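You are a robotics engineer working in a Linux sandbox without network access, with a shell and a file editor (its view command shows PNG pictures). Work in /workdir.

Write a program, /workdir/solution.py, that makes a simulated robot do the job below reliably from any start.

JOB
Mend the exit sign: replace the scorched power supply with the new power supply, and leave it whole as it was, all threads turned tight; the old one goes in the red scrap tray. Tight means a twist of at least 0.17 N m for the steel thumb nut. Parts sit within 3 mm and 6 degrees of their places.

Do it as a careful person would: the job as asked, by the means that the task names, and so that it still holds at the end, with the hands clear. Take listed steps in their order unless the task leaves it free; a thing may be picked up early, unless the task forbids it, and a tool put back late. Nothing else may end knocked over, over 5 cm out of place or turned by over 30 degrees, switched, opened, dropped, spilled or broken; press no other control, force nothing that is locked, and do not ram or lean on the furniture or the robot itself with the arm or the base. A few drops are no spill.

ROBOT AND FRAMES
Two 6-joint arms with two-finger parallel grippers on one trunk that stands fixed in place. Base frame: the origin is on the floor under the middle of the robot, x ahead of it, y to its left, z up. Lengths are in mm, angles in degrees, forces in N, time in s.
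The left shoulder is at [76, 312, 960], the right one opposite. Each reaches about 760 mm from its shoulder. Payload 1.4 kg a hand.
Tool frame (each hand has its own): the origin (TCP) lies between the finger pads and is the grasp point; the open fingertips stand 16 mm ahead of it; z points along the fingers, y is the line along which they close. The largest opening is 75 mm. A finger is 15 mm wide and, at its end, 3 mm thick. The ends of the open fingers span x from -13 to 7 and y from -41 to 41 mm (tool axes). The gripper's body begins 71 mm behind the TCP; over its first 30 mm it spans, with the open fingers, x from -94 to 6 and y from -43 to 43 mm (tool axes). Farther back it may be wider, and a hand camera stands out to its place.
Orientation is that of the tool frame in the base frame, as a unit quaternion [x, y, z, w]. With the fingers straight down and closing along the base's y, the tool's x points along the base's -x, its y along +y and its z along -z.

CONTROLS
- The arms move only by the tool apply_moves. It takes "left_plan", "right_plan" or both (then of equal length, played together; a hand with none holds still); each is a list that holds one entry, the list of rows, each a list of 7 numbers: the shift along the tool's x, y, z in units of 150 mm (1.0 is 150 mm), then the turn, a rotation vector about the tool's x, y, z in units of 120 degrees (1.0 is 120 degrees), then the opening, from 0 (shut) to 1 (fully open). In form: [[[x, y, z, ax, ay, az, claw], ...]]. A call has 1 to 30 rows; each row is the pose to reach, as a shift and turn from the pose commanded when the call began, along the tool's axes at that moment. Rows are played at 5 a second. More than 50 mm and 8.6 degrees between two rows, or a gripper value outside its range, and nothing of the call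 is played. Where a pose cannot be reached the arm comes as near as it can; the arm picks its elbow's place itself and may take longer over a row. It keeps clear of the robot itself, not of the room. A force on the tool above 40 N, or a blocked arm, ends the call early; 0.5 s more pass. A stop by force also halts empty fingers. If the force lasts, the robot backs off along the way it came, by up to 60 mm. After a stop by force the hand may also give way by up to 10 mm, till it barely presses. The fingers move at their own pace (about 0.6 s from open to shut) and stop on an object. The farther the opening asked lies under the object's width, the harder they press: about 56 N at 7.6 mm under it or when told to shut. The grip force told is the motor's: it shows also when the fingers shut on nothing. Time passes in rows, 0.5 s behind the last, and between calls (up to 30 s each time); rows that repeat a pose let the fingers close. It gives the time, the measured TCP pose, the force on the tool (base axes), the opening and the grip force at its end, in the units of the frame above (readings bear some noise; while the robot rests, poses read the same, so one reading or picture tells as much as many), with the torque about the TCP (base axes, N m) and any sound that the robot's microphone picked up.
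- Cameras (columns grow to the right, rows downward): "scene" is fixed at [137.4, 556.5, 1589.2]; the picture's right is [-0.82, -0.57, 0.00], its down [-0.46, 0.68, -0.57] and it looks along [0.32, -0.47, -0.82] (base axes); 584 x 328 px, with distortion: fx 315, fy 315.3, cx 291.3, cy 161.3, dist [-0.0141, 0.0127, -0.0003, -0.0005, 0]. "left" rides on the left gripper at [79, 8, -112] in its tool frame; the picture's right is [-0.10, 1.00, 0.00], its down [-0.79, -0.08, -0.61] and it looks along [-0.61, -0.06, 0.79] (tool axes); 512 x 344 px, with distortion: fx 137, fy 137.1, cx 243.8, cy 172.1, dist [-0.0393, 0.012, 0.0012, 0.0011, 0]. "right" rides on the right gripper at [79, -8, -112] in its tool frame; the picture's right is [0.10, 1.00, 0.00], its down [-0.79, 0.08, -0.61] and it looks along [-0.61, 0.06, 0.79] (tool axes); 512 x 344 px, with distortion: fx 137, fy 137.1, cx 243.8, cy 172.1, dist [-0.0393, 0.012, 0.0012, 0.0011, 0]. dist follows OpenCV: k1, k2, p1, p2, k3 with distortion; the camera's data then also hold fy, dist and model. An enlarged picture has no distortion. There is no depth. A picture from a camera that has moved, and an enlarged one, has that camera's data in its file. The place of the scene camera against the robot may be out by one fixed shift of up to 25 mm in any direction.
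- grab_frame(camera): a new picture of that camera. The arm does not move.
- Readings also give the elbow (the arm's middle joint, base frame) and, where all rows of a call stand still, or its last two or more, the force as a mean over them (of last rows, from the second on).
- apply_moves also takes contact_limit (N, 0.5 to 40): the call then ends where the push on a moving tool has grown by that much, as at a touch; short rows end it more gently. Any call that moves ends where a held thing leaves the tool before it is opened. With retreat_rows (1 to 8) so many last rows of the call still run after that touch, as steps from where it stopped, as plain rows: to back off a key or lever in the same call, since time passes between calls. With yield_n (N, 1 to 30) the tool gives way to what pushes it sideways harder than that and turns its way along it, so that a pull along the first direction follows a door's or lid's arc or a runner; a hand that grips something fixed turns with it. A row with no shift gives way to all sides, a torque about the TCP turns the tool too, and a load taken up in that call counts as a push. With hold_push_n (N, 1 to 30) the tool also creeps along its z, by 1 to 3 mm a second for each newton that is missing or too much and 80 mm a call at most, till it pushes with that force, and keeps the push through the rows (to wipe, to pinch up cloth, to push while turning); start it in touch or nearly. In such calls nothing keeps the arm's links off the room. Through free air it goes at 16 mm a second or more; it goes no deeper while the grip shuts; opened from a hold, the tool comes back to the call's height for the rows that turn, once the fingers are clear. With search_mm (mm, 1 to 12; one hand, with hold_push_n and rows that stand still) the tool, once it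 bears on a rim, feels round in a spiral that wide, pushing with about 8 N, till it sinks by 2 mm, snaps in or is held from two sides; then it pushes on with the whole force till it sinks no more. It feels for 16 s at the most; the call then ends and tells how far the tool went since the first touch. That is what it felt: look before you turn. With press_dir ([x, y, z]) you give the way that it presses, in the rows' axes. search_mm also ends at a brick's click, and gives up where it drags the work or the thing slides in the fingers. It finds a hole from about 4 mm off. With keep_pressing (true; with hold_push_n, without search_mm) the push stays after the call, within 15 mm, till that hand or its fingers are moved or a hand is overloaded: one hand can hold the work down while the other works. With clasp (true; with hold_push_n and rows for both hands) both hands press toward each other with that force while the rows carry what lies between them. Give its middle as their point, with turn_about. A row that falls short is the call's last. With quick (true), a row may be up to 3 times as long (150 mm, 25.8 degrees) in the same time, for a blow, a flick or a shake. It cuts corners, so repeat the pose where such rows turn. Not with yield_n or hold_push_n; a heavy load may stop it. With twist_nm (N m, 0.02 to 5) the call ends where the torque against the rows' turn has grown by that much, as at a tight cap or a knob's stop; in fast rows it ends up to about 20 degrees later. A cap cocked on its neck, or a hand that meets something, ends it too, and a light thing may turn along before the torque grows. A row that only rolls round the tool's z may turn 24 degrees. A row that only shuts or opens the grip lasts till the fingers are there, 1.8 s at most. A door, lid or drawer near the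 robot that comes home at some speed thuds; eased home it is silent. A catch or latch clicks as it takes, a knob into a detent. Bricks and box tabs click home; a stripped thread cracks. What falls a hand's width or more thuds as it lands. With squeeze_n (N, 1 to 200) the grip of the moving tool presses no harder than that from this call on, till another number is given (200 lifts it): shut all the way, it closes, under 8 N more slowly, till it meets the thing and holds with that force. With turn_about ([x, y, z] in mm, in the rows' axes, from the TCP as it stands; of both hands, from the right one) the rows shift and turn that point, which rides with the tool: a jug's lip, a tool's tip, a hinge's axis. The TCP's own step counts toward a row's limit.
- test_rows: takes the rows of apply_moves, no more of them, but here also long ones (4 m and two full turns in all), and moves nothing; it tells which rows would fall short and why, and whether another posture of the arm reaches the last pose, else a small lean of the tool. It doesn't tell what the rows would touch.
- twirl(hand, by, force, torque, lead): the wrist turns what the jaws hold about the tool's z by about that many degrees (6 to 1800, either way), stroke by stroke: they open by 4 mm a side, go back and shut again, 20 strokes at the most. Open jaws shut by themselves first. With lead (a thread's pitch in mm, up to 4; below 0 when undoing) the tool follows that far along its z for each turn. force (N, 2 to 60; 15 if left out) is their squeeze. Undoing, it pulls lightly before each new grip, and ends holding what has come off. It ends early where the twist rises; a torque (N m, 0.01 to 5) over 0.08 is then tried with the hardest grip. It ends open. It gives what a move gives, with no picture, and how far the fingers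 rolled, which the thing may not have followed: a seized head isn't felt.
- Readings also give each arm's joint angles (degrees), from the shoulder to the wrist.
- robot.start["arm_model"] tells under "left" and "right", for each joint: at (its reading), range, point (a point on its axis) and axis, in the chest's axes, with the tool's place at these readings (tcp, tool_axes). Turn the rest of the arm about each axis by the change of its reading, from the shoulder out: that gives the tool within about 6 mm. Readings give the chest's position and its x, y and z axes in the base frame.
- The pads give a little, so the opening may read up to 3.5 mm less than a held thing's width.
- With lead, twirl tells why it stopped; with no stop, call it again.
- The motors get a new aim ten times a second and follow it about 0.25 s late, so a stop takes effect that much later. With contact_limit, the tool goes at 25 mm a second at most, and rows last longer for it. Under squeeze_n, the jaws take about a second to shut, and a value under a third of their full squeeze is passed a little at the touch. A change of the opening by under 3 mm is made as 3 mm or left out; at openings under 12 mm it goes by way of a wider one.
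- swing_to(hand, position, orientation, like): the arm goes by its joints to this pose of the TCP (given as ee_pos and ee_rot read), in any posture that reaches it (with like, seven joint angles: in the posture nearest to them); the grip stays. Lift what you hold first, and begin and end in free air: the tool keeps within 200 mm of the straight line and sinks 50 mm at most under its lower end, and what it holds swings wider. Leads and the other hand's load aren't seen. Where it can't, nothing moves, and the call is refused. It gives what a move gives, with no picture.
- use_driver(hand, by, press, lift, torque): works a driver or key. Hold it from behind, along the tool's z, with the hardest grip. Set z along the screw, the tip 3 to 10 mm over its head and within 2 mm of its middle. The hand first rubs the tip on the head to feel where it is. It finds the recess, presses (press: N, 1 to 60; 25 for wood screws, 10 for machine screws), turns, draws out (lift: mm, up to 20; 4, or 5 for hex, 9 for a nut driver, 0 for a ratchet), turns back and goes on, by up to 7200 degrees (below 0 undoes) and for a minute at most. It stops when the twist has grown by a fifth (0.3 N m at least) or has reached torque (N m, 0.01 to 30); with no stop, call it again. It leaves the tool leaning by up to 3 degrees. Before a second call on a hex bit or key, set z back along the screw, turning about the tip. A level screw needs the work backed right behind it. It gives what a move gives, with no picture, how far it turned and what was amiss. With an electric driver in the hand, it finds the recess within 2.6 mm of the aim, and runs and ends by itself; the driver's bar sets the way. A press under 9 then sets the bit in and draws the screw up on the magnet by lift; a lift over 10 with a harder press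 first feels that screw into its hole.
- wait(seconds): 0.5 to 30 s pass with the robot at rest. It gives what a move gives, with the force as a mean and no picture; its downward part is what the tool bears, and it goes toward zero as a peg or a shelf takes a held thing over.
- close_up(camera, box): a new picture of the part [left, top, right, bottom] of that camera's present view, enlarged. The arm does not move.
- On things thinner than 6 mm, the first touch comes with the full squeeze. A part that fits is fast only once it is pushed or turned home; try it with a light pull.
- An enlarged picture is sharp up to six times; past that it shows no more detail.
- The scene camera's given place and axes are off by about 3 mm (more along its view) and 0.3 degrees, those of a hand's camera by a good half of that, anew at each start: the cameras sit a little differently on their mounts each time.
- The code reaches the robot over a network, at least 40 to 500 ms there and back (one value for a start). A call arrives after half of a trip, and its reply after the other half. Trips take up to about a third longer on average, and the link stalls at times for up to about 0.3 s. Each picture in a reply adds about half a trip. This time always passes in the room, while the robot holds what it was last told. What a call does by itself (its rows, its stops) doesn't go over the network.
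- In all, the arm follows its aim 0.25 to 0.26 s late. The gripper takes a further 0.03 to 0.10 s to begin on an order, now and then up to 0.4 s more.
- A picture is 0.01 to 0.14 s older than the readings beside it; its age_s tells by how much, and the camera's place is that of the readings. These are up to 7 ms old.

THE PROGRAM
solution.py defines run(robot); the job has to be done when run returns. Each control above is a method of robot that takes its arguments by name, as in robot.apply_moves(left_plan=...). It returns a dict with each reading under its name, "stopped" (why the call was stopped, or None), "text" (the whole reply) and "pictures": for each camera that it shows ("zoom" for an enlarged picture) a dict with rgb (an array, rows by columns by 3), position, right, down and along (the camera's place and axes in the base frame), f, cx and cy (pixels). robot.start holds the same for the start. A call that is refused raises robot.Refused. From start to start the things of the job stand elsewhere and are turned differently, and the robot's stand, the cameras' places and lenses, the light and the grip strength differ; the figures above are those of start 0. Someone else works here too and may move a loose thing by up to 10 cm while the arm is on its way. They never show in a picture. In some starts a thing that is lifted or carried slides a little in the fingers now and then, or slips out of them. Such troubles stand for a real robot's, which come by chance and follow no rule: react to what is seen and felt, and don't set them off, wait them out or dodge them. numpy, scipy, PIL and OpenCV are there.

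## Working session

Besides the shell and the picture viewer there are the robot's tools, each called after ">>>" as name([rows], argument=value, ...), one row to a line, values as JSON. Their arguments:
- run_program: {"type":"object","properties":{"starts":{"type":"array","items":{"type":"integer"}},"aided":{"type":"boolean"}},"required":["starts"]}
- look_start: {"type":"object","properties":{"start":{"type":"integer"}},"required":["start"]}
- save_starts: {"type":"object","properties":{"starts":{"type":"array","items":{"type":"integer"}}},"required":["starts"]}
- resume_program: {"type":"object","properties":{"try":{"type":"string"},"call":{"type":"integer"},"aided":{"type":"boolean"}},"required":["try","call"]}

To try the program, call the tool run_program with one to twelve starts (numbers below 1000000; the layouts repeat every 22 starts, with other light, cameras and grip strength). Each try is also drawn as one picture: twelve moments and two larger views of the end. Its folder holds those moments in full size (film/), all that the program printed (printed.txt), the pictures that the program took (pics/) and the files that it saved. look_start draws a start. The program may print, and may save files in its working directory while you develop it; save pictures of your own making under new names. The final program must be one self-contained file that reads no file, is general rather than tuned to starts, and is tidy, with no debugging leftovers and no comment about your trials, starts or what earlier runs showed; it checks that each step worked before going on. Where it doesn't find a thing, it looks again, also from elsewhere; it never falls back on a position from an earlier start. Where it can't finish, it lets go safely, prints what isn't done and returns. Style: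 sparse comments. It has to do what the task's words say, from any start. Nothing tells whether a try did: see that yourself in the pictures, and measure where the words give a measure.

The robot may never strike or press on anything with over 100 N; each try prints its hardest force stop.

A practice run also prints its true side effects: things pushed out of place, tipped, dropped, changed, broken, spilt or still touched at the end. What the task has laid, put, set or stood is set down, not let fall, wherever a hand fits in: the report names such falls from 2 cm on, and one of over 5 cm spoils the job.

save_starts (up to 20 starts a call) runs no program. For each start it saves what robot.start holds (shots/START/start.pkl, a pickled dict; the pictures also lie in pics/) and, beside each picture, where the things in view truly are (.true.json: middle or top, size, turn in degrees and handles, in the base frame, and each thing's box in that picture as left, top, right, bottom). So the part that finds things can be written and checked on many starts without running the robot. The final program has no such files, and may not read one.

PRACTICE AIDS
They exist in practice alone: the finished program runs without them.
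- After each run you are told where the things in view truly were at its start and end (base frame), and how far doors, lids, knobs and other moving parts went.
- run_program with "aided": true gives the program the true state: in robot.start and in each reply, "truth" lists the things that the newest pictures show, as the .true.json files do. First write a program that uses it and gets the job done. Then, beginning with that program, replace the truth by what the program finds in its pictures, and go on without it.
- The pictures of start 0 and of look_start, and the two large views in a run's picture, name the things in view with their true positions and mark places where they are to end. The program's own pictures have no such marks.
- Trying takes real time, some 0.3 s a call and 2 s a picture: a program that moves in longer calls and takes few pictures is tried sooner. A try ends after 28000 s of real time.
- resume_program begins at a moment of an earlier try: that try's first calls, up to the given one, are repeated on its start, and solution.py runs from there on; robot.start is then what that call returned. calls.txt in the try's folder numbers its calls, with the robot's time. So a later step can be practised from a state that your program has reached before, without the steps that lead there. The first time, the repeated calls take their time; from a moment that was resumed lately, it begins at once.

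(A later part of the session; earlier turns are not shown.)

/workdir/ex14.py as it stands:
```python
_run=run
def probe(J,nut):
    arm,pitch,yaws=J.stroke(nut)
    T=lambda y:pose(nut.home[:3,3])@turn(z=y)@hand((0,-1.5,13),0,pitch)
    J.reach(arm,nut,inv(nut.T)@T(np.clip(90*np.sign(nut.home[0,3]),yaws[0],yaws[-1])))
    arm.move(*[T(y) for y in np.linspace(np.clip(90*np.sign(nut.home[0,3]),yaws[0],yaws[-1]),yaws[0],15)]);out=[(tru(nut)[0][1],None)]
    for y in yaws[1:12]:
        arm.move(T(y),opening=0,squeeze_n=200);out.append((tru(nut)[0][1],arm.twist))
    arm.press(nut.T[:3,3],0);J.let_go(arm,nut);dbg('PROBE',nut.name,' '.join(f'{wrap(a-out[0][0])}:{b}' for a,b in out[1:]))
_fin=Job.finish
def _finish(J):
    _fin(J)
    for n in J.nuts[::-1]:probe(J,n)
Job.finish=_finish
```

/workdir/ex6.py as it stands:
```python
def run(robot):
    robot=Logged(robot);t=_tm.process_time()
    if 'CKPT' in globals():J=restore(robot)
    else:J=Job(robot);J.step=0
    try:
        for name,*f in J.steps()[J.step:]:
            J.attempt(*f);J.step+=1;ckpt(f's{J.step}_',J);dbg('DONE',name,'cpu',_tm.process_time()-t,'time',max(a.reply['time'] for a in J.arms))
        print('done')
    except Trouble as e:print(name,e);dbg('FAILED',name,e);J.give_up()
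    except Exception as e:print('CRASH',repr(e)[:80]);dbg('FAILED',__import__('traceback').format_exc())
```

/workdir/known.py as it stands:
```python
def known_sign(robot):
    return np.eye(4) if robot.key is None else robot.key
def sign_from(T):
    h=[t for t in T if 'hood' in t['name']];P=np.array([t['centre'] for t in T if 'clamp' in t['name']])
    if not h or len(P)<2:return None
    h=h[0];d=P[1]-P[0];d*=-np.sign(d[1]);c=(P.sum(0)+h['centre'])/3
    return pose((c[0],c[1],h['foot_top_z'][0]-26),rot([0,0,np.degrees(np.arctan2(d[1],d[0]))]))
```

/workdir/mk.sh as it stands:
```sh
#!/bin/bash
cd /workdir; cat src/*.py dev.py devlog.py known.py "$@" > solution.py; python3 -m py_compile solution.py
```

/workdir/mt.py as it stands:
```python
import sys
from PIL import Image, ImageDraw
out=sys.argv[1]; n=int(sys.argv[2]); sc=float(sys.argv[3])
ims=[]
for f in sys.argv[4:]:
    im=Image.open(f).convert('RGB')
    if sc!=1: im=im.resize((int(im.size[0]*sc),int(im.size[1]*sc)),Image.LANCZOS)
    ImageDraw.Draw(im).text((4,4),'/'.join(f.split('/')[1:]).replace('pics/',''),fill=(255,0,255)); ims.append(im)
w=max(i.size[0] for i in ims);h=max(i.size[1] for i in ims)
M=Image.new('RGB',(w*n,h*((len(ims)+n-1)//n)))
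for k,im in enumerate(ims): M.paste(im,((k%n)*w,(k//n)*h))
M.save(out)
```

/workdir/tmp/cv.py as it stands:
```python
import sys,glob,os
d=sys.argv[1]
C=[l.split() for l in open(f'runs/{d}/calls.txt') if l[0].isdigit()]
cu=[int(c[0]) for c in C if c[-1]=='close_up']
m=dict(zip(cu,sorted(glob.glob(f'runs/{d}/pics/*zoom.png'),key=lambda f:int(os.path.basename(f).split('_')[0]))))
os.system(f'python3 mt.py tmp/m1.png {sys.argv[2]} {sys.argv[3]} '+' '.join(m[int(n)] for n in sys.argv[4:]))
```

View /workdir/runs/098_start689665/film.png

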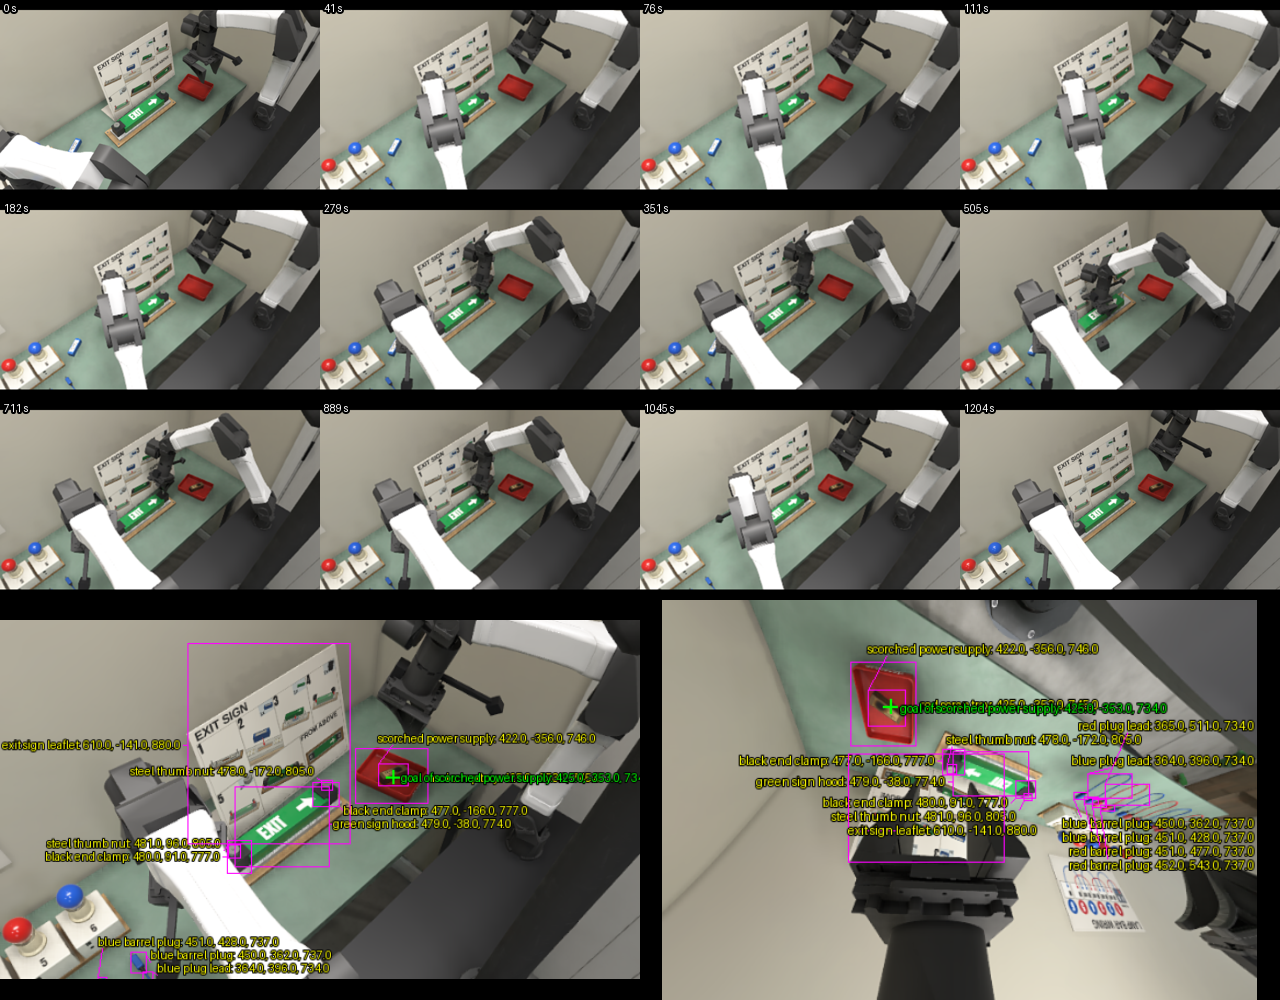

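```bash
cd /workdir && cmp solution.py old/solution_098_final.py && echo same; python3 mt.py tmp/m2.png 4 0.5 runs/098_start737662/pics/{487,488,489,490}_zoom.png runs/098_start82824/pics/{520,521,522,523}_zoom.png; awk '$1>=195 && $1<=262' runs/098_start689665/calls.txt | grep close_up | tr '\n' ';'; for s in 952931 737662 909813 765870 379244 689665 619618 786709 82824 923270 872035; do echo $s $(tail -1 runs/098_start$s/calls.txt); done
```

```text
same
198 623.2 s close_up;201 627.0 s close_up;204 630.9 s close_up;207 640.5 s close_up;209 643.1 s close_up;213 650.9 s close_up;216 654.7 s close_up;219 661.3 s close_up;222 672.0 s close_up;224 674.5 s close_up;228 685.1 s close_up;231 688.9 s close_up;234 695.5 s close_up;236 699.3 s close_up;238 701.9 s close_up;242 709.6 s close_up;245 713.4 s close_up;248 717.2 s close_up;250 719.3 s close_up;252 721.8 s close_up;952931 496 1419.4 s close_up
737662 433 1333.5 s close_up
909813 403 1212.6 s close_up
765870 397 1288.5 s close_up
379244 460 1292.5 s close_up
689665 411 1204.2 s close_up
619618 403 1165.8 s close_up
786709 406 1238.0 s close_up
82824 466 1282.8 s close_up
923270 427 1296.4 s close_up
872035 437 1371.9 s close_up
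```

View /workdir/tmp/m2.png

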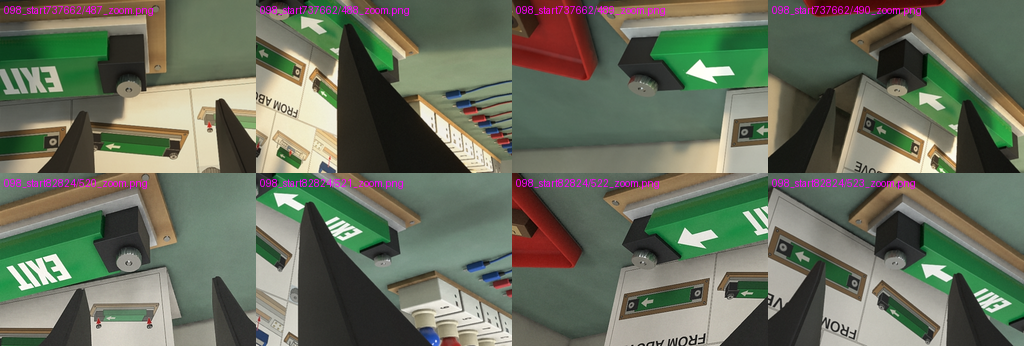

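```bash
cd /workdir && awk '$1>=170 && $1<=215' runs/098_start689665/calls.txt | grep close_up | tr '\n' ';'; python3 tmp/cv.py 098_start689665 4 0.5 $(awk '$1>=180 && $1<=216 && $NF=="close_up"{print $1}' runs/098_start689665/calls.txt | tail -12)
```

```text
171 573.6 s close_up;173 576.3 s close_up;178 587.6 s close_up;181 591.4 s close_up;183 593.9 s close_up;188 600.8 s close_up;192 612.5 s close_up;194 615.0 s close_up;198 623.2 s close_up;201 627.0 s close_up;204 630.9 s close_up;207 640.5 s close_up;209 643.1 s close_up;213 650.9 s close_up;
```

View /workdir/tmp/m1.png

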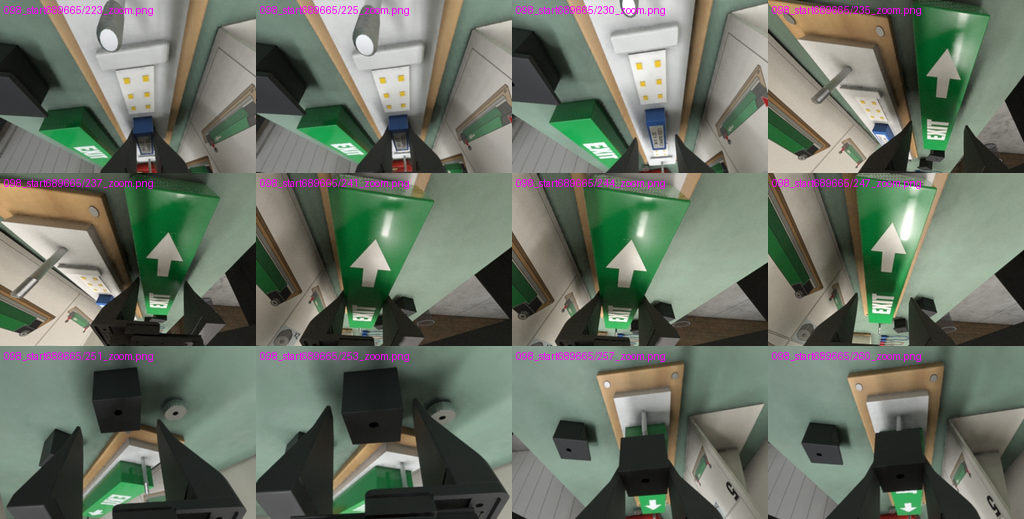

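```bash
cd /workdir && ./mk.sh ex6.py ex14.py ex16.py; tail -8 solution.py
```

```text
def run(robot):
    for n in('left','right'):robot.start['pictures'][n]=robot.grab_frame(camera=n)['pictures'][n]
    robot=Logged(robot);J=Job(robot);J.new.found=True;J.old.found=False;J.parts.remove(J.old)
    for a in J.arms:a.swing(a.q);a.opening=0;a.grip(75)
    J.make_room=lambda:None;J.get_bearings()
    for n in J.nuts[::-1]:
        try:probe(J,n)
        except Trouble as e:print(n.name,e);J.recover()
```

>>> resume_program(try="098_start737662", call=433, aided=true)

```text
start 737662: the program ran to its end; ended at 1426 s after 62 calls; force stops 0; side effects: none; picture: runs/099_start737662/film.png
truly, at the start (base frame, mm): green sign hood middle [515.0, 88.0, 793.0], turned -91.0 degrees; black end clamp middle [518.0, 216.0, 796.0], turned -91.0 degrees; black end clamp middle [512.0, -40.0, 796.0], turned 89.0 degrees; new power supply middle [534.0, 402.0, 761.0], turned -31.0 degrees; steel thumb nut middle [518.0, 222.0, 824.0], turned -91.0 degrees; steel thumb nut middle [511.0, -46.0, 824.0], turned -91.0 degrees; scrap tray top [454.0, -165.0, 753.0], turned -120.0 degrees; blue plug lead middle [406.0, 523.0, 752.0]; red scrap tray middle [454.0, -165.0, 764.0], turned -120.0 degrees; red plug lead middle [409.0, 639.0, 752.0]; blue barrel plug middle [492.0, 488.0, 756.0], turned -91.0 degrees; blue barrel plug middle [494.0, 554.0, 756.0], turned -92.0 degrees; red barrel plug middle [495.0, 603.0, 756.0], turned -91.0 degrees; red barrel plug middle [497.0, 669.0, 756.0], turned -92.0 degrees
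truly, at the end (base frame, mm): green sign hood middle [515.0, 88.0, 793.0], turned -91.0 degrees; black end clamp middle [517.0, 216.0, 796.0], turned -92.0 degrees; black end clamp middle [511.0, -40.0, 796.0], turned 88.0 degrees; steel thumb nut middle [518.0, 222.0, 824.0], turned 179.0 degrees; steel thumb nut middle [511.0, -46.0, 824.0], turned 55.0 degrees; scorched power supply middle [441.0, -159.0, 765.0], turned -30.0 degrees; scrap tray top [454.0, -165.0, 753.0], turned -120.0 degrees; exit sign leaflet middle [654.0, 191.0, 898.0], turned -88.0 degrees; blue barrel plug middle [492.0, 488.0, 756.0], turned -91.0 degrees; red scrap tray middle [454.0, -165.0, 764.0], turned -120.0 degrees; blue plug lead middle [406.0, 523.0, 752.0]; blue barrel plug middle [494.0, 554.0, 756.0], turned -92.0 degrees; red barrel plug middle [495.0, 603.0, 756.0], turned -91.0 degrees; red plug lead middle [409.0, 639.0, 752.0]
```

>>> resume_program(try="098_start82824", call=466, aided=true)

```text
start 82824: the program ran to its end; ended at 1366 s after 63 calls; force stops 0; side effects: none; picture: runs/100_start82824/film.png
truly, at the start (base frame, mm): green sign hood middle [499.0, 68.0, 783.0], turned -84.0 degrees; black end clamp middle [486.0, 195.0, 786.0], turned -84.0 degrees; black end clamp middle [513.0, -60.0, 786.0], turned 96.0 degrees; new power supply middle [501.0, 391.0, 751.0], turned 6.0 degrees; steel thumb nut middle [486.0, 201.0, 814.0], turned -84.0 degrees; steel thumb nut middle [513.0, -66.0, 814.0], turned -84.0 degrees; scrap tray top [469.0, -255.0, 743.0], turned -105.0 degrees; blue plug lead middle [335.0, 485.0, 742.0]; red plug lead middle [324.0, 600.0, 742.0]; blue barrel plug middle [425.0, 461.0, 746.0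], turned -84.0 degrees; blue barrel plug middle [419.0, 527.0, 746.0], turned -84.0 degrees; red barrel plug middle [413.0, 576.0, 746.0], turned -84.0 degrees; red scrap tray middle [469.0, -255.0, 754.0], turned -105.0 degrees; red barrel plug middle [407.0, 642.0, 746.0], turned -84.0 degrees; exit sign leaflet middle [636.0, 20.0, 888.0], turned -87.0 degrees
truly, at the end (base frame, mm): green sign hood middle [500.0, 67.0, 783.0], turned -84.0 degrees; black end clamp middle [486.0, 194.0, 786.0], turned -85.0 degrees; black end clamp middle [512.0, -59.0, 786.0], turned 95.0 degrees; steel thumb nut middle [486.0, 201.0, 814.0], turned -53.0 degrees; steel thumb nut middle [513.0, -66.0, 814.0], turned -35.0 degrees; scorched power supply middle [466.0, -255.0, 755.0], turned -120.0 degrees; scrap tray top [469.0, -255.0, 743.0], turned -105.0 degrees; exit sign leaflet middle [636.0, 20.0, 888.0], turned -87.0 degrees; blue barrel plug middle [425.0, 461.0, 746.0], turned -84.0 degrees; red scrap tray middle [469.0, -255.0, 754.0], turned -105.0 degrees; blue plug lead middle [335.0, 485.0, 742.0]; blue barrel plug middle [419.0, 527.0, 746.0], turned -84.0 degrees; red barrel plug middle [413.0, 576.0, 746.0], turned -84.0 degrees; red plug lead middle [324.0, 600.0, 742.0]
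```

>>> resume_program(try="098_start689665", call=411, aided=true)

```text
start 689665: the program ran to its end; ended at 1289 s after 62 calls; force stops 0; side effects: none; picture: runs/101_start689665/film.png
truly, at the start (base frame, mm): green sign hood middle [479.0, -38.0, 774.0], turned -91.0 degrees; black end clamp middle [480.0, 90.0, 777.0], turned -91.0 degrees; black end clamp middle [478.0, -166.0, 777.0], turned 89.0 degrees; new power supply middle [557.0, 268.0, 742.0], turned -59.0 degrees; steel thumb nut middle [481.0, 96.0, 805.0], turned -91.0 degrees; steel thumb nut middle [478.0, -172.0, 805.0], turned -91.0 degrees; scrap tray top [425.0, -353.0, 734.0], turned -77.0 degrees; blue plug lead middle [364.0, 396.0, 734.0]; red plug lead middle [365.0, 511.0, 734.0]; red scrap tray middle [425.0, -353.0, 745.0], turned -77.0 degrees; blue barrel plug middle [451.0, 428.0, 737.0], turned -91.0 degrees; red barrel plug middle [451.0, 477.0, 737.0], turned -91.0 degrees; blue barrel plug middle [450.0, 362.0, 737.0], turned -91.0 degrees; red barrel plug middle [452.0, 543.0, 737.0], turned -91.0 degrees; exit sign leaflet middle [610.0, -141.0, 880.0], turned -87.0 degrees
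truly, at the end (base frame, mm): green sign hood middle [479.0, -38.0, 774.0], turned -91.0 degrees; black end clamp middle [480.0, 91.0, 777.0], turned -91.0 degrees; black end clamp middle [477.0, -166.0, 777.0], turned 89.0 degrees; steel thumb nut middle [481.0, 96.0, 805.0], turned -150.0 degrees; steel thumb nut middle [478.0, -172.0, 805.0], turned -26.0 degrees; scorched power supply middle [422.0, -356.0, 746.0], turned -108.0 degrees; scrap tray top [425.0, -353.0, 734.0], turned -77.0 degrees; exit sign leaflet middle [610.0, -141.0, 880.0], turned -87.0 degrees; blue barrel plug middle [450.0, 362.0, 737.0], turned -91.0 degrees; red scrap tray middle [425.0, -353.0, 745.0], turned -77.0 degrees; blue plug lead middle [364.0, 396.0, 734.0]; blue barrel plug middle [451.0, 428.0, 737.0], turned -91.0 degrees; red barrel plug middle [451.0, 477.0, 737.0], turned -91.0 degrees; red plug lead middle [365.0, 511.0, 734.0]
```

>>> resume_program(try="098_start952931", call=496, aided=true)

```text
start 952931: the program ran to its end; ended at 1519 s after 70 calls; force stops 0; side effects: none; picture: runs/102_start952931/film.png
truly, at the start (base frame, mm): green sign hood middle [512.0, 46.0, 788.0], turned -83.0 degrees; black end clamp middle [497.0, 173.0, 790.0], turned -83.0 degrees; black end clamp middle [527.0, -81.0, 790.0], turned 97.0 degrees; new power supply middle [372.0, 361.0, 756.0], turned -148.0 degrees; steel thumb nut middle [496.0, 179.0, 818.0], turned -83.0 degrees; steel thumb nut middle [528.0, -87.0, 818.0], turned -83.0 degrees; scrap tray top [457.0, -273.0, 748.0], turned -62.0 degrees; blue plug lead middle [342.0, 462.0, 747.0]; red plug lead middle [328.0, 576.0, 747.0]; blue barrel plug middle [424.0, 505.0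, 751.0], turned -83.0 degrees; blue barrel plug middle [432.0, 439.0, 751.0], turned -83.0 degrees; red barrel plug middle [419.0, 553.0, 751.0], turned -83.0 degrees; red scrap tray middle [457.0, -273.0, 759.0], turned -62.0 degrees; red barrel plug middle [411.0, 619.0, 751.0], turned -83.0 degrees; exit sign leaflet middle [658.0, 46.0, 893.0], turned -82.0 degrees
truly, at the end (base frame, mm): green sign hood middle [512.0, 46.0, 788.0], turned -83.0 degrees; black end clamp middle [496.0, 174.0, 790.0], turned -83.0 degrees; black end clamp middle [527.0, -81.0, 790.0], turned 97.0 degrees; steel thumb nut middle [496.0, 179.0, 818.0], turned -45.0 degrees; steel thumb nut middle [528.0, -87.0, 818.0], turned 11.0 degrees; scorched power supply middle [454.0, -274.0, 760.0], turned -121.0 degrees; scrap tray top [457.0, -273.0, 748.0], turned -62.0 degrees; exit sign leaflet middle [658.0, 46.0, 893.0], turned -82.0 degrees; blue barrel plug middle [432.0, 439.0, 751.0], turned -83.0 degrees; red scrap tray middle [457.0, -273.0, 759.0], turned -62.0 degrees; blue plug lead middle [342.0, 462.0, 747.0]; blue barrel plug middle [424.0, 505.0, 751.0], turned -83.0 degrees; red barrel plug middle [419.0, 553.0, 751.0], turned -83.0 degrees; red plug lead middle [328.0, 576.0, 747.0]
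```

```bash
cd /workdir; grep PROBE runs/099_*/dbg.txt runs/10*_*/dbg.txt | cut -c1-260
```

```text
runs/099_start737662/dbg.txt:[41] PROBE right thumb nut 0.0:-0.03 0.0:-0.06 4.0:-0.31 10.0:-0.42 18.0:-0.23 25.0:-0.11 33.0:-0.09 40.0:-0.08 48.0:-0.04 55.0:-0.09 62.0:-0.05
runs/099_start737662/dbg.txt:[60] PROBE left thumb nut 0.0:-0.28 6.0:-0.3 13.0:-0.17 21.0:-0.12 29.0:-0.09 36.0:-0.05 43.0:-0.07 50.0:-0.09 57.0:-0.09 64.0:-0.04 71.0:-0.04
runs/100_start82824/dbg.txt:[42] PROBE right thumb nut 5.0:-0.36 12.0:-0.31 20.0:-0.28 31.0:-0.04 39.0:-0.07 46.0:-0.11 54.0:-0.07 61.0:-0.04 68.0:-0.07 75.0:-0.05 82.0:-0.06
runs/100_start82824/dbg.txt:[61] PROBE left thumb nut 0.0:-0.01 2.0:-0.42 9.0:-0.32 16.0:-0.33 24.0:-0.16 31.0:-0.1 39.0:-0.08 46.0:-0.09 54.0:-0.04 60.0:-0.08 67.0:-0.07
runs/101_start689665/dbg.txt:[41] PROBE right thumb nut 1.0:-0.23 4.0:-0.52 11.0:-0.43 18.0:-0.31 26.0:-0.2 34.0:-0.05 41.0:-0.03 48.0:-0.08 56.0:-0.06 63.0:-0.06 70.0:-0.07
runs/101_start689665/dbg.txt:[60] PROBE left thumb nut 0.0:-0.35 1.0:-0.14 1.0:0.05 1.0:-0.31 7.0:-0.36 14.0:-0.34 22.0:-0.23 30.0:-0.1 37.0:-0.09 45.0:-0.05 51.0:-0.04
runs/102_start952931/dbg.txt:[49] PROBE right thumb nut 4.0:-0.4 11.0:-0.34 19.0:-0.23 27.0:-0.09 35.0:-0.07 46.0:-0.04 54.0:-0.08 61.0:-0.06 68.0:-0.05 76.0:-0.09 83.0:-0.06
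runs/102_start952931/dbg.txt:[68] PROBE left thumb nut 0.0:-0.15 0.0:-0.02 0.0:-0.03 1.0:-0.37 7.0:-0.35 14.0:-0.3 22.0:-0.16 30.0:-0.08 37.0:-0.06 45.0:-0.08 52.0:-0.07
```

>>> resume_program(try="098_start909813", call=403, aided=true)

```text
start 909813: the program ran to its end; ended at 1300 s after 62 calls; force stops 0; side effects: none; picture: runs/103_start909813/film.png
truly, at the start (base frame, mm): green sign hood middle [484.0, 106.0, 788.0], turned -83.0 degrees; black end clamp middle [470.0, 233.0, 790.0], turned -83.0 degrees; black end clamp middle [499.0, -21.0, 790.0], turned 97.0 degrees; new power supply middle [465.0, 407.0, 756.0], turned 77.0 degrees; steel thumb nut middle [469.0, 239.0, 818.0], turned -83.0 degrees; steel thumb nut middle [500.0, -27.0, 818.0], turned -83.0 degrees; scrap tray top [601.0, -185.0, 748.0], turned -77.0 degrees; blue plug lead middle [315.0, 522.0, 747.0]; blue barrel plug middle [405.0, 499.0, 751.0], turned -83.0 degrees; red plug lead middle [302.0, 636.0, 747.0]; blue barrel plug middle [397.0, 565.0, 751.0], turned -83.0 degrees; red barrel plug middle [392.0, 613.0, 751.0], turned -83.0 degrees; red barrel plug middle [384.0, 679.0, 751.0], turned -83.0 degrees; red scrap tray middle [601.0, -185.0, 759.0], turned -77.0 degrees
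truly, at the end (base frame, mm): green sign hood middle [484.0, 107.0, 788.0], turned -83.0 degrees; black end clamp middle [469.0, 234.0, 790.0], turned -83.0 degrees; black end clamp middle [499.0, -22.0, 790.0], turned 96.0 degrees; steel thumb nut middle [469.0, 239.0, 819.0], turned -142.0 degrees; steel thumb nut middle [500.0, -27.0, 819.0], turned -34.0 degrees; scorched power supply middle [599.0, -185.0, 760.0], turned -152.0 degrees; scrap tray top [601.0, -185.0, 748.0], turned -77.0 degrees; exit sign leaflet middle [633.0, 208.0, 893.0], turned -84.0 degrees; blue barrel plug middle [405.0, 499.0, 751.0], turned -83.0 degrees; blue plug lead middle [315.0, 522.0, 747.0]; blue barrel plug middle [397.0, 565.0, 751.0], turned -83.0 degrees; red barrel plug middle [392.0, 613.0, 751.0], turned -83.0 degrees; red scrap tray middle [601.0, -185.0, 759.0], turned -77.0 degrees; red plug lead middle [302.0, 636.0, 747.0]
```

>>> resume_program(try="098_start765870", call=397, aided=true)

```text
start 765870: the program ran to its end; ended at 1390 s after 62 calls; force stops 0; side effects: none; picture: runs/104_start765870/film.png
truly, at the start (base frame, mm): green sign hood middle [528.0, 33.0, 778.0], turned -95.0 degrees; black end clamp middle [539.0, 160.0, 780.0], turned -95.0 degrees; black end clamp middle [516.0, -95.0, 780.0], turned 85.0 degrees; new power supply middle [444.0, 377.0, 746.0], turned -14.0 degrees; steel thumb nut middle [539.0, 166.0, 808.0], turned -95.0 degrees; steel thumb nut middle [516.0, -101.0, 808.0], turned -95.0 degrees; scrap tray top [492.0, -290.0, 738.0], turned -64.0 degrees; blue plug lead middle [446.0, 474.0, 737.0]; red plug lead middle [456.0, 589.0, 737.0]; red scrap tray middle [492.0, -290.0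, 749.0], turned -64.0 degrees; blue barrel plug middle [530.0, 434.0, 741.0], turned -95.0 degrees; blue barrel plug middle [535.0, 499.0, 741.0], turned -95.0 degrees; red barrel plug middle [540.0, 548.0, 741.0], turned -95.0 degrees; red barrel plug middle [545.0, 614.0, 741.0], turned -95.0 degrees; exit sign leaflet middle [672.0, 31.0, 883.0], turned -92.0 degrees
truly, at the end (base frame, mm): green sign hood middle [528.0, 33.0, 778.0], turned -95.0 degrees; black end clamp middle [538.0, 160.0, 780.0], turned -95.0 degrees; black end clamp middle [515.0, -95.0, 780.0], turned 84.0 degrees; steel thumb nut middle [539.0, 166.0, 808.0], turned -133.0 degrees; steel thumb nut middle [516.0, -101.0, 808.0], turned -32.0 degrees; scorched power supply middle [490.0, -291.0, 750.0], turned -139.0 degrees; scrap tray top [492.0, -290.0, 738.0], turned -64.0 degrees; exit sign leaflet middle [672.0, 31.0, 883.0], turned -92.0 degrees; blue barrel plug middle [530.0, 434.0, 741.0], turned -95.0 degrees; blue plug lead middle [446.0, 474.0, 737.0]; red scrap tray middle [492.0, -290.0, 749.0], turned -64.0 degrees; blue barrel plug middle [535.0, 499.0, 741.0], turned -95.0 degrees; red barrel plug middle [540.0, 548.0, 741.0], turned -95.0 degrees; red plug lead middle [456.0, 589.0, 737.0]
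```

>>> resume_program(try="098_start379244", call=460, aided=true)

```text
start 379244: the program ran to its end; ended at 1375 s after 62 calls; force stops 0; side effects: none; picture: runs/105_start379244/film.png
truly, at the start (base frame, mm): green sign hood middle [490.0, 25.0, 778.0], turned -88.0 degrees; black end clamp middle [486.0, 152.0, 781.0], turned -88.0 degrees; black end clamp middle [495.0, -103.0, 781.0], turned 92.0 degrees; new power supply middle [473.0, 255.0, 746.0], turned 179.0 degrees; steel thumb nut middle [485.0, 158.0, 809.0], turned -88.0 degrees; steel thumb nut middle [495.0, -109.0, 809.0], turned -88.0 degrees; scrap tray top [456.0, -286.0, 738.0], turned -110.0 degrees; blue plug lead middle [354.0, 452.0, 738.0]; red plug lead middle [351.0, 568.0, 738.0]; blue barrel plug middle [442.0, 423.0, 741.0], turned -88.0 degrees; blue barrel plug middle [440.0, 489.0, 741.0], turned -88.0 degrees; red scrap tray middle [456.0, -286.0, 749.0], turned -110.0 degrees; red barrel plug middle [438.0, 537.0, 741.0], turned -88.0 degrees; red barrel plug middle [436.0, 603.0, 741.0], turned -88.0 degrees; exit sign leaflet middle [640.0, 65.0, 884.0], turned -91.0 degrees
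truly, at the end (base frame, mm): green sign hood middle [490.0, 24.0, 778.0], turned -88.0 degrees; black end clamp middle [485.0, 152.0, 781.0], turned -88.0 degrees; black end clamp middle [494.0, -104.0, 781.0], turned 92.0 degrees; steel thumb nut middle [485.0, 158.0, 809.0], turned -154.0 degrees; steel thumb nut middle [495.0, -109.0, 809.0], turned -31.0 degrees; scorched power supply middle [455.0, -287.0, 750.0], turned -94.0 degrees; scrap tray top [456.0, -286.0, 738.0], turned -110.0 degrees; exit sign leaflet middle [640.0, 65.0, 884.0], turned -91.0 degrees; blue barrel plug middle [442.0, 423.0, 741.0], turned -88.0 degrees; red scrap tray middle [456.0, -286.0, 749.0], turned -110.0 degrees; blue plug lead middle [354.0, 452.0, 738.0]; blue barrel plug middle [440.0, 489.0, 741.0], turned -88.0 degrees; red barrel plug middle [438.0, 537.0, 741.0], turned -88.0 degrees; red plug lead middle [351.0, 568.0, 738.0]
```

>>> resume_program(try="098_start619618", call=403, aided=true)

```text
start 619618: the program ran to its end; ended at 1248 s after 62 calls; force stops 0; side effects: none; picture: runs/106_start619618/film.png
truly, at the start (base frame, mm): green sign hood middle [483.0, 133.0, 782.0], turned -83.0 degrees; black end clamp middle [468.0, 260.0, 785.0], turned -83.0 degrees; black end clamp middle [498.0, 6.0, 785.0], turned 97.0 degrees; new power supply middle [383.0, 400.0, 750.0], turned -77.0 degrees; steel thumb nut middle [467.0, 266.0, 813.0], turned -83.0 degrees; steel thumb nut middle [499.0, 0.0, 813.0], turned -83.0 degrees; scrap tray top [473.0, -147.0, 742.0], turned -111.0 degrees; blue plug lead middle [313.0, 548.0, 741.0]; blue barrel plug middle [403.0, 526.0, 745.0], turned -83.0 degrees; red plug lead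 middle [299.0, 663.0, 741.0]; blue barrel plug middle [395.0, 591.0, 745.0], turned -83.0 degrees; red barrel plug middle [389.0, 640.0, 745.0], turned -83.0 degrees; red scrap tray middle [473.0, -147.0, 753.0], turned -111.0 degrees; red barrel plug middle [382.0, 705.0, 745.0], turned -83.0 degrees; exit sign leaflet middle [616.0, 147.0, 887.0], turned -81.0 degrees
truly, at the end (base frame, mm): green sign hood middle [483.0, 133.0, 782.0], turned -83.0 degrees; black end clamp middle [467.0, 259.0, 785.0], turned -83.0 degrees; black end clamp middle [499.0, 6.0, 785.0], turned 97.0 degrees; steel thumb nut middle [467.0, 266.0, 813.0], turned -141.0 degrees; steel thumb nut middle [499.0, 0.0, 813.0], turned -33.0 degrees; scorched power supply middle [460.0, -142.0, 754.0], turned -51.0 degrees; scrap tray top [473.0, -147.0, 742.0], turned -111.0 degrees; exit sign leaflet middle [616.0, 147.0, 887.0], turned -81.0 degrees; blue barrel plug middle [403.0, 526.0, 745.0], turned -83.0 degrees; blue plug lead middle [313.0, 548.0, 741.0]; red scrap tray middle [473.0, -147.0, 753.0], turned -111.0 degrees; blue barrel plug middle [395.0, 591.0, 745.0], turned -83.0 degrees; red barrel plug middle [389.0, 640.0, 745.0], turned -83.0 degrees; red plug lead middle [299.0, 663.0, 741.0]
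```

>>> resume_program(try="098_start786709", call=406, aided=true)

```text
start 786709: the program ran to its end; ended at 1327 s after 62 calls; force stops 0; side effects: none; picture: runs/107_start786709/film.png
truly, at the start (base frame, mm): green sign hood middle [480.0, 7.0, 791.0], turned -85.0 degrees; black end clamp middle [469.0, 135.0, 794.0], turned -85.0 degrees; black end clamp middle [490.0, -120.0, 794.0], turned 95.0 degrees; new power supply middle [352.0, 215.0, 759.0], turned -36.0 degrees; steel thumb nut middle [469.0, 141.0, 822.0], turned -85.0 degrees; steel thumb nut middle [491.0, -126.0, 822.0], turned -85.0 degrees; scrap tray top [461.0, -309.0, 751.0], turned -107.0 degrees; blue plug lead middle [324.0, 428.0, 750.0]; red plug lead middle [315.0, 543.0, 750.0]; blue barrel plug middle [408.0, 468.0, 754.0], turned -85.0 degrees; blue barrel plug middle [414.0, 403.0, 754.0], turned -85.0 degrees; red barrel plug middle [404.0, 517.0, 754.0], turned -85.0 degrees; red barrel plug middle [399.0, 583.0, 754.0], turned -85.0 degrees; red scrap tray middle [461.0, -309.0, 762.0], turned -107.0 degrees; exit sign leaflet middle [610.0, -77.0, 896.0], turned -85.0 degrees
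truly, at the end (base frame, mm): green sign hood middle [480.0, 7.0, 791.0], turned -85.0 degrees; black end clamp middle [468.0, 135.0, 794.0], turned -85.0 degrees; black end clamp middle [489.0, -121.0, 794.0], turned 95.0 degrees; steel thumb nut middle [469.0, 141.0, 822.0], turned -151.0 degrees; steel thumb nut middle [491.0, -126.0, 822.0], turned 9.0 degrees; scorched power supply middle [458.0, -308.0, 763.0], turned -166.0 degrees; scrap tray top [461.0, -309.0, 751.0], turned -107.0 degrees; exit sign leaflet middle [610.0, -77.0, 896.0], turned -85.0 degrees; blue barrel plug middle [414.0, 403.0, 754.0], turned -85.0 degrees; red scrap tray middle [461.0, -309.0, 762.0], turned -107.0 degrees; blue plug lead middle [324.0, 428.0, 750.0]; blue barrel plug middle [408.0, 468.0, 754.0], turned -85.0 degrees; red barrel plug middle [404.0, 517.0, 754.0], turned -85.0 degrees; red plug lead middle [315.0, 543.0, 750.0]
```

>>> resume_program(try="098_start923270", call=427, aided=true)

```text
start 923270: the program ran to its end; ended at 1386 s after 62 calls; force stops 0; side effects: none; picture: runs/108_start923270/film.png
truly, at the start (base frame, mm): green sign hood middle [527.0, 93.0, 787.0], turned -88.0 degrees; black end clamp middle [522.0, 220.0, 790.0], turned -88.0 degrees; black end clamp middle [532.0, -35.0, 790.0], turned 92.0 degrees; new power supply middle [608.0, 331.0, 755.0], turned -102.0 degrees; steel thumb nut middle [522.0, 226.0, 818.0], turned -88.0 degrees; steel thumb nut middle [532.0, -41.0, 818.0], turned -88.0 degrees; scrap tray top [492.0, -184.0, 747.0], turned -78.0 degrees; blue plug lead middle [390.0, 520.0, 746.0]; red plug lead middle [386.0, 635.0, 746.0]; blue barrel plug middle [478.0, 490.0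, 750.0], turned -88.0 degrees; blue barrel plug middle [475.0, 556.0, 750.0], turned -88.0 degrees; red scrap tray middle [492.0, -184.0, 758.0], turned -78.0 degrees; red barrel plug middle [474.0, 605.0, 750.0], turned -88.0 degrees; red barrel plug middle [471.0, 671.0, 750.0], turned -88.0 degrees; exit sign leaflet middle [671.0, 51.0, 892.0], turned -85.0 degrees
truly, at the end (base frame, mm): green sign hood middle [527.0, 93.0, 787.0], turned -88.0 degrees; black end clamp middle [521.0, 221.0, 790.0], turned -87.0 degrees; black end clamp middle [532.0, -36.0, 790.0], turned 92.0 degrees; steel thumb nut middle [522.0, 226.0, 818.0], turned -146.0 degrees; steel thumb nut middle [532.0, -41.0, 818.0], turned -31.0 degrees; scorched power supply middle [490.0, -186.0, 759.0], turned 87.0 degrees; scrap tray top [492.0, -184.0, 747.0], turned -78.0 degrees; exit sign leaflet middle [671.0, 51.0, 892.0], turned -85.0 degrees; blue barrel plug middle [478.0, 490.0, 750.0], turned -88.0 degrees; red scrap tray middle [492.0, -184.0, 758.0], turned -78.0 degrees; blue plug lead middle [390.0, 520.0, 746.0]; blue barrel plug middle [475.0, 556.0, 750.0], turned -88.0 degrees; red barrel plug middle [474.0, 605.0, 750.0], turned -88.0 degrees; red plug lead middle [386.0, 635.0, 746.0]
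```

>>> resume_program(try="098_start872035", call=437, aided=true)

```text
start 872035: the program ran to its end; ended at 1470 s after 62 calls; force stops 0; side effects: none; picture: runs/109_start872035/film.png
truly, at the start (base frame, mm): green sign hood middle [502.0, 23.0, 787.0], turned -96.0 degrees; black end clamp middle [515.0, 150.0, 789.0], turned -96.0 degrees; black end clamp middle [488.0, -104.0, 789.0], turned 84.0 degrees; new power supply middle [381.0, 233.0, 755.0], turned -159.0 degrees; steel thumb nut middle [516.0, 156.0, 817.0], turned -96.0 degrees; steel thumb nut middle [487.0, -110.0, 817.0], turned -96.0 degrees; scrap tray top [390.0, -270.0, 747.0], turned -73.0 degrees; red scrap tray middle [390.0, -270.0, 758.0], turned -73.0 degrees; blue plug lead middle [428.0, 466.0, 746.0]; red plug lead middle [441.0, 581.0, 746.0]; blue barrel plug middle [511.0, 424.0, 750.0], turned -96.0 degrees; blue barrel plug middle [518.0, 490.0, 750.0], turned -96.0 degrees; exit sign leaflet middle [639.0, 10.0, 892.0], turned -91.0 degrees; red barrel plug middle [524.0, 538.0, 750.0], turned -96.0 degrees; red barrel plug middle [531.0, 604.0, 750.0], turned -96.0 degrees
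truly, at the end (base frame, mm): green sign hood middle [502.0, 23.0, 787.0], turned -96.0 degrees; black end clamp middle [515.0, 151.0, 789.0], turned -96.0 degrees; black end clamp middle [487.0, -105.0, 789.0], turned 84.0 degrees; steel thumb nut middle [516.0, 156.0, 817.0], turned -29.0 degrees; steel thumb nut middle [487.0, -110.0, 817.0], turned -69.0 degrees; scorched power supply middle [387.0, -272.0, 759.0], turned -103.0 degrees; scrap tray top [390.0, -270.0, 747.0], turned -73.0 degrees; exit sign leaflet middle [639.0, 10.0, 892.0], turned -91.0 degrees; blue barrel plug middle [511.0, 424.0, 750.0], turned -96.0 degrees; red scrap tray middle [390.0, -270.0, 758.0], turned -73.0 degrees; blue plug lead middle [428.0, 466.0, 746.0]; blue barrel plug middle [518.0, 490.0, 750.0], turned -96.0 degrees; red barrel plug middle [524.0, 538.0, 750.0], turned -96.0 degrees; red plug lead middle [441.0, 581.0, 746.0]
```

```bash
cd /workdir && cp old/solution_098_final.py solution.py && cmp solution.py runs/098_start872035/solution.py && echo "restored, identical to the tested build"; grep PROBE runs/10[3-9]_*/dbg.txt | cut -c1-200; ls runs/098_start952931; head -3 runs/098_start952931/calls.txt; for s in 952931 737662 909813 765870 379244 689665 619618 786709 82824 923270 872035; do echo $s waits: $(grep -E " wait" runs/098_start$s/calls.txt | awk '{print $1}' | tr '\n' ' '); done; grep -n '"wait"' solution.py
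```

```text
restored, identical to the tested build
runs/103_start909813/dbg.txt:[41] PROBE right thumb nut 0.0:-0.13 3.0:-0.42 11.0:-0.41 18.0:-0.29 25.0:-0.14 33.0:-0.08 41.0:-0.05 48.0:-0.1 55.0:-0.04 62.0:-0.04 69.0:-0.07
runs/103_start909813/dbg.txt:[60] PROBE left thumb nut 0.0:-0.16 2.0:-0.44 8.0:-0.41 16.0:-0.36 24.0:-0.18 31.0:-0.12 39.0:-0.06 47.0:-0.08 54.0:-0.08 61.0:-0.09 68.0:-0.05
runs/104_start765870/dbg.txt:[41] PROBE right thumb nut 0.0:-0.43 6.0:-0.41 13.0:-0.29 21.0:-0.28 29.0:-0.18 37.0:-0.07 44.0:-0.02 51.0:-0.03 58.0:-0.11 65.0:-0.05 72.0:-0.06
runs/104_start765870/dbg.txt:[60] PROBE left thumb nut 2.0:-0.39 9.0:-0.42 16.0:-0.36 24.0:-0.2 32.0:-0.08 39.0:-0.05 47.0:-0.09 54.0:-0.04 61.0:-0.06 68.0:-0.1 75.0:-0.09
runs/105_start379244/dbg.txt:[41] PROBE right thumb nut 0.0:0.09 1.0:-0.37 6.0:-0.45 13.0:-0.28 21.0:-0.23 29.0:-0.09 37.0:-0.05 44.0:-0.07 51.0:-0.06 58.0:-0.09 65.0:-0.05
runs/105_start379244/dbg.txt:[60] PROBE left thumb nut 0.0:0.03 0.0:-0.46 5.0:-0.51 12.0:-0.48 20.0:-0.44 28.0:-0.29 35.0:-0.14 43.0:-0.05 50.0:-0.07 58.0:-0.08 65.0:-0.1
runs/106_start619618/dbg.txt:[41] PROBE right thumb nut 0.0:0.14 1.0:-0.24 6.0:-0.33 13.0:-0.3 21.0:-0.2 29.0:-0.12 36.0:0.01 43.0:-0.07 51.0:-0.09 58.0:-0.02 65.0:-0.05
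runs/106_start619618/dbg.txt:[60] PROBE left thumb nut 4.0:-0.32 12.0:-0.27 19.0:-0.24 30.0:-0.07 38.0:-0.09 46.0:-0.05 53.0:-0.06 60.0:-0.06 68.0:-0.08 75.0:-0.04 82.0:-0.09
runs/107_start786709/dbg.txt:[41] PROBE right thumb nut 5.0:-0.4 13.0:-0.23 20.0:-0.14 28.0:-0.07 36.0:-0.09 44.0:-0.06 50.0:-0.09 58.0:-0.06 65.0:-0.12 72.0:-0.06 79.0:-0.02
runs/107_start786709/dbg.txt:[60] PROBE left thumb nut 0.0:-0.17 0.0:0.04 0.0:-0.14 5.0:-0.34 12.0:-0.22 20.0:-0.14 27.0:-0.12 35.0:-0.05 42.0:-0.08 49.0:-0.07 56.0:-0.06
runs/108_start923270/dbg.txt:[41] PROBE right thumb nut 3.0:-0.32 10.0:-0.35 17.0:-0.23 25.0:-0.16 33.0:-0.05 40.0:-0.05 47.0:-0.08 55.0:-0.06 62.0:-0.02 69.0:-0.06 76.0:-0.05
runs/108_start923270/dbg.txt:[60] PROBE left thumb nut 1.0:-0.05 1.0:-0.02 2.0:-0.33 8.0:-0.35 16.0:-0.23 24.0:-0.08 31.0:-0.04 39.0:-0.08 46.0:-0.05 53.0:-0.05 60.0:-0.06
runs/109_start872035/dbg.txt:[41] PROBE right thumb nut 0.0:0.03 1.0:-0.56 8.0:-0.33 15.0:-0.23 24.0:-0.08 31.0:-0.05 38.0:-0.04 46.0:-0.04 53.0:-0.07 59.0:-0.06 66.0:-0.04
runs/109_start872035/dbg.txt:[60] PROBE left thumb nut 4.0:-0.4 11.0:-0.27 18.0:-0.2 26.0:-0.15 34.0:-0.06 41.0:-0.08 49.0:-0.04 56.0:-0.05 63.0:-0.07 71.0:-0.07 78.0:-0.05
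calls.txt
film
film.png
pics
printed.txt
solution.py
1 1.4 s swing_to
2 2.7 s swing_to
3 2.9 s close_up
952931 waits: 324 325 429 431 446 448 464 466
737662 waits:
909813 waits:
765870 waits:
379244 waits: 323 324 341 342
689665 waits: 160 161
619618 waits:
786709 waits:
82824 waits: 191 193
923270 waits:
872035 waits:
1452:            arm.take(arm.call("wait", seconds=0.5))
```

```bash
cd /workdir && f(){ echo "== $1 $2"; awk -v a=$(($2-12)) -v b=$(($2+14)) '$1>=a && $1<=b{printf "%s:%s ", $1, substr($NF,1,5)}' runs/098_start$1/calls.txt; echo; }; f 952931 324; f 952931 429; f 952931 446; f 952931 464; f 379244 323; f 379244 341; f 689665 160; f 82824 191
g(){ b=$(awk -v c=$2 '$1<c && $NF=="close_up"{print $1}' runs/098_start$1/calls.txt | tail -$3); a=$(awk -v c=$2 '$1>c && $NF=="close_up"{print $1}' runs/098_start$1/calls.txt | head -$4); python3 tmp/cv.py 098_start$1 4 0.6 $b $a; cp tmp/m1.png tmp/r_$1_$2.png; }; g 952931 324 4 8; g 379244 323 4 16; g 689665 160 4 8; g 82824 191 4 12; g 952931 429 2 18
```

```text
== 952931 324
312:apply 313:apply 314:apply 315:apply 316:apply 317:apply 318:apply 319:apply 320:apply 321:apply 322:apply 323:apply 324:wait 325:wait 326:apply 327:swing 328:apply 329:close 330:close 331:close 332:close 333:apply 334:close 335:apply 336:close 337:apply 338:close 
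== 952931 429
417:apply 418:apply 419:apply 420:apply 421:apply 422:apply 423:apply 424:apply 425:apply 426:apply 427:apply 428:apply 429:wait 430:apply 431:wait 432:swing 433:apply 434:close 435:close 436:close 437:close 438:apply 439:close 440:apply 441:close 442:apply 443:apply 
== 952931 446
434:close 435:close 436:close 437:close 438:apply 439:close 440:apply 441:close 442:apply 443:apply 444:apply 445:apply 446:wait 447:apply 448:wait 449:swing 450:apply 451:close 452:close 453:close 454:close 455:apply 456:close 457:apply 458:close 459:apply 460:apply 
== 952931 464
452:close 453:close 454:close 455:apply 456:close 457:apply 458:close 459:apply 460:apply 461:apply 462:apply 463:apply 464:wait 465:apply 466:wait 467:swing 468:apply 469:close 470:close 471:close 472:close 473:apply 474:close 475:apply 476:close 477:apply 478:apply 
== 379244 323
311:apply 312:apply 313:apply 314:apply 315:apply 316:apply 317:apply 318:apply 319:apply 320:apply 321:apply 322:apply 323:wait 324:wait 325:apply 326:swing 327:apply 328:close 329:close 330:close 331:close 332:apply 333:close 334:apply 335:close 336:apply 337:apply 
== 379244 341
329:close 330:close 331:close 332:apply 333:close 334:apply 335:close 336:apply 337:apply 338:apply 339:apply 340:apply 341:wait 342:wait 343:apply 344:swing 345:apply 346:close 347:close 348:close 349:close 350:apply 351:close 352:apply 353:close 354:apply 355:apply 
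== 689665 160
148:apply 149:apply 150:apply 151:close 152:close 153:apply 154:apply 155:close 156:apply 157:apply 158:close 159:close 160:wait 161:wait 162:swing 163:apply 164:close 165:close 166:close 167:close 168:close 169:close 170:apply 171:close 172:apply 173:close 174:apply 
== 82824 191
179:apply 180:apply 181:apply 182:apply 183:close 184:apply 185:close 186:apply 187:close 188:apply 189:apply 190:apply 191:wait 192:apply 193:wait 194:swing 195:apply 196:close 197:close 198:close 199:close 200:close 201:close 202:apply 203:swing 204:apply 205:close 
```

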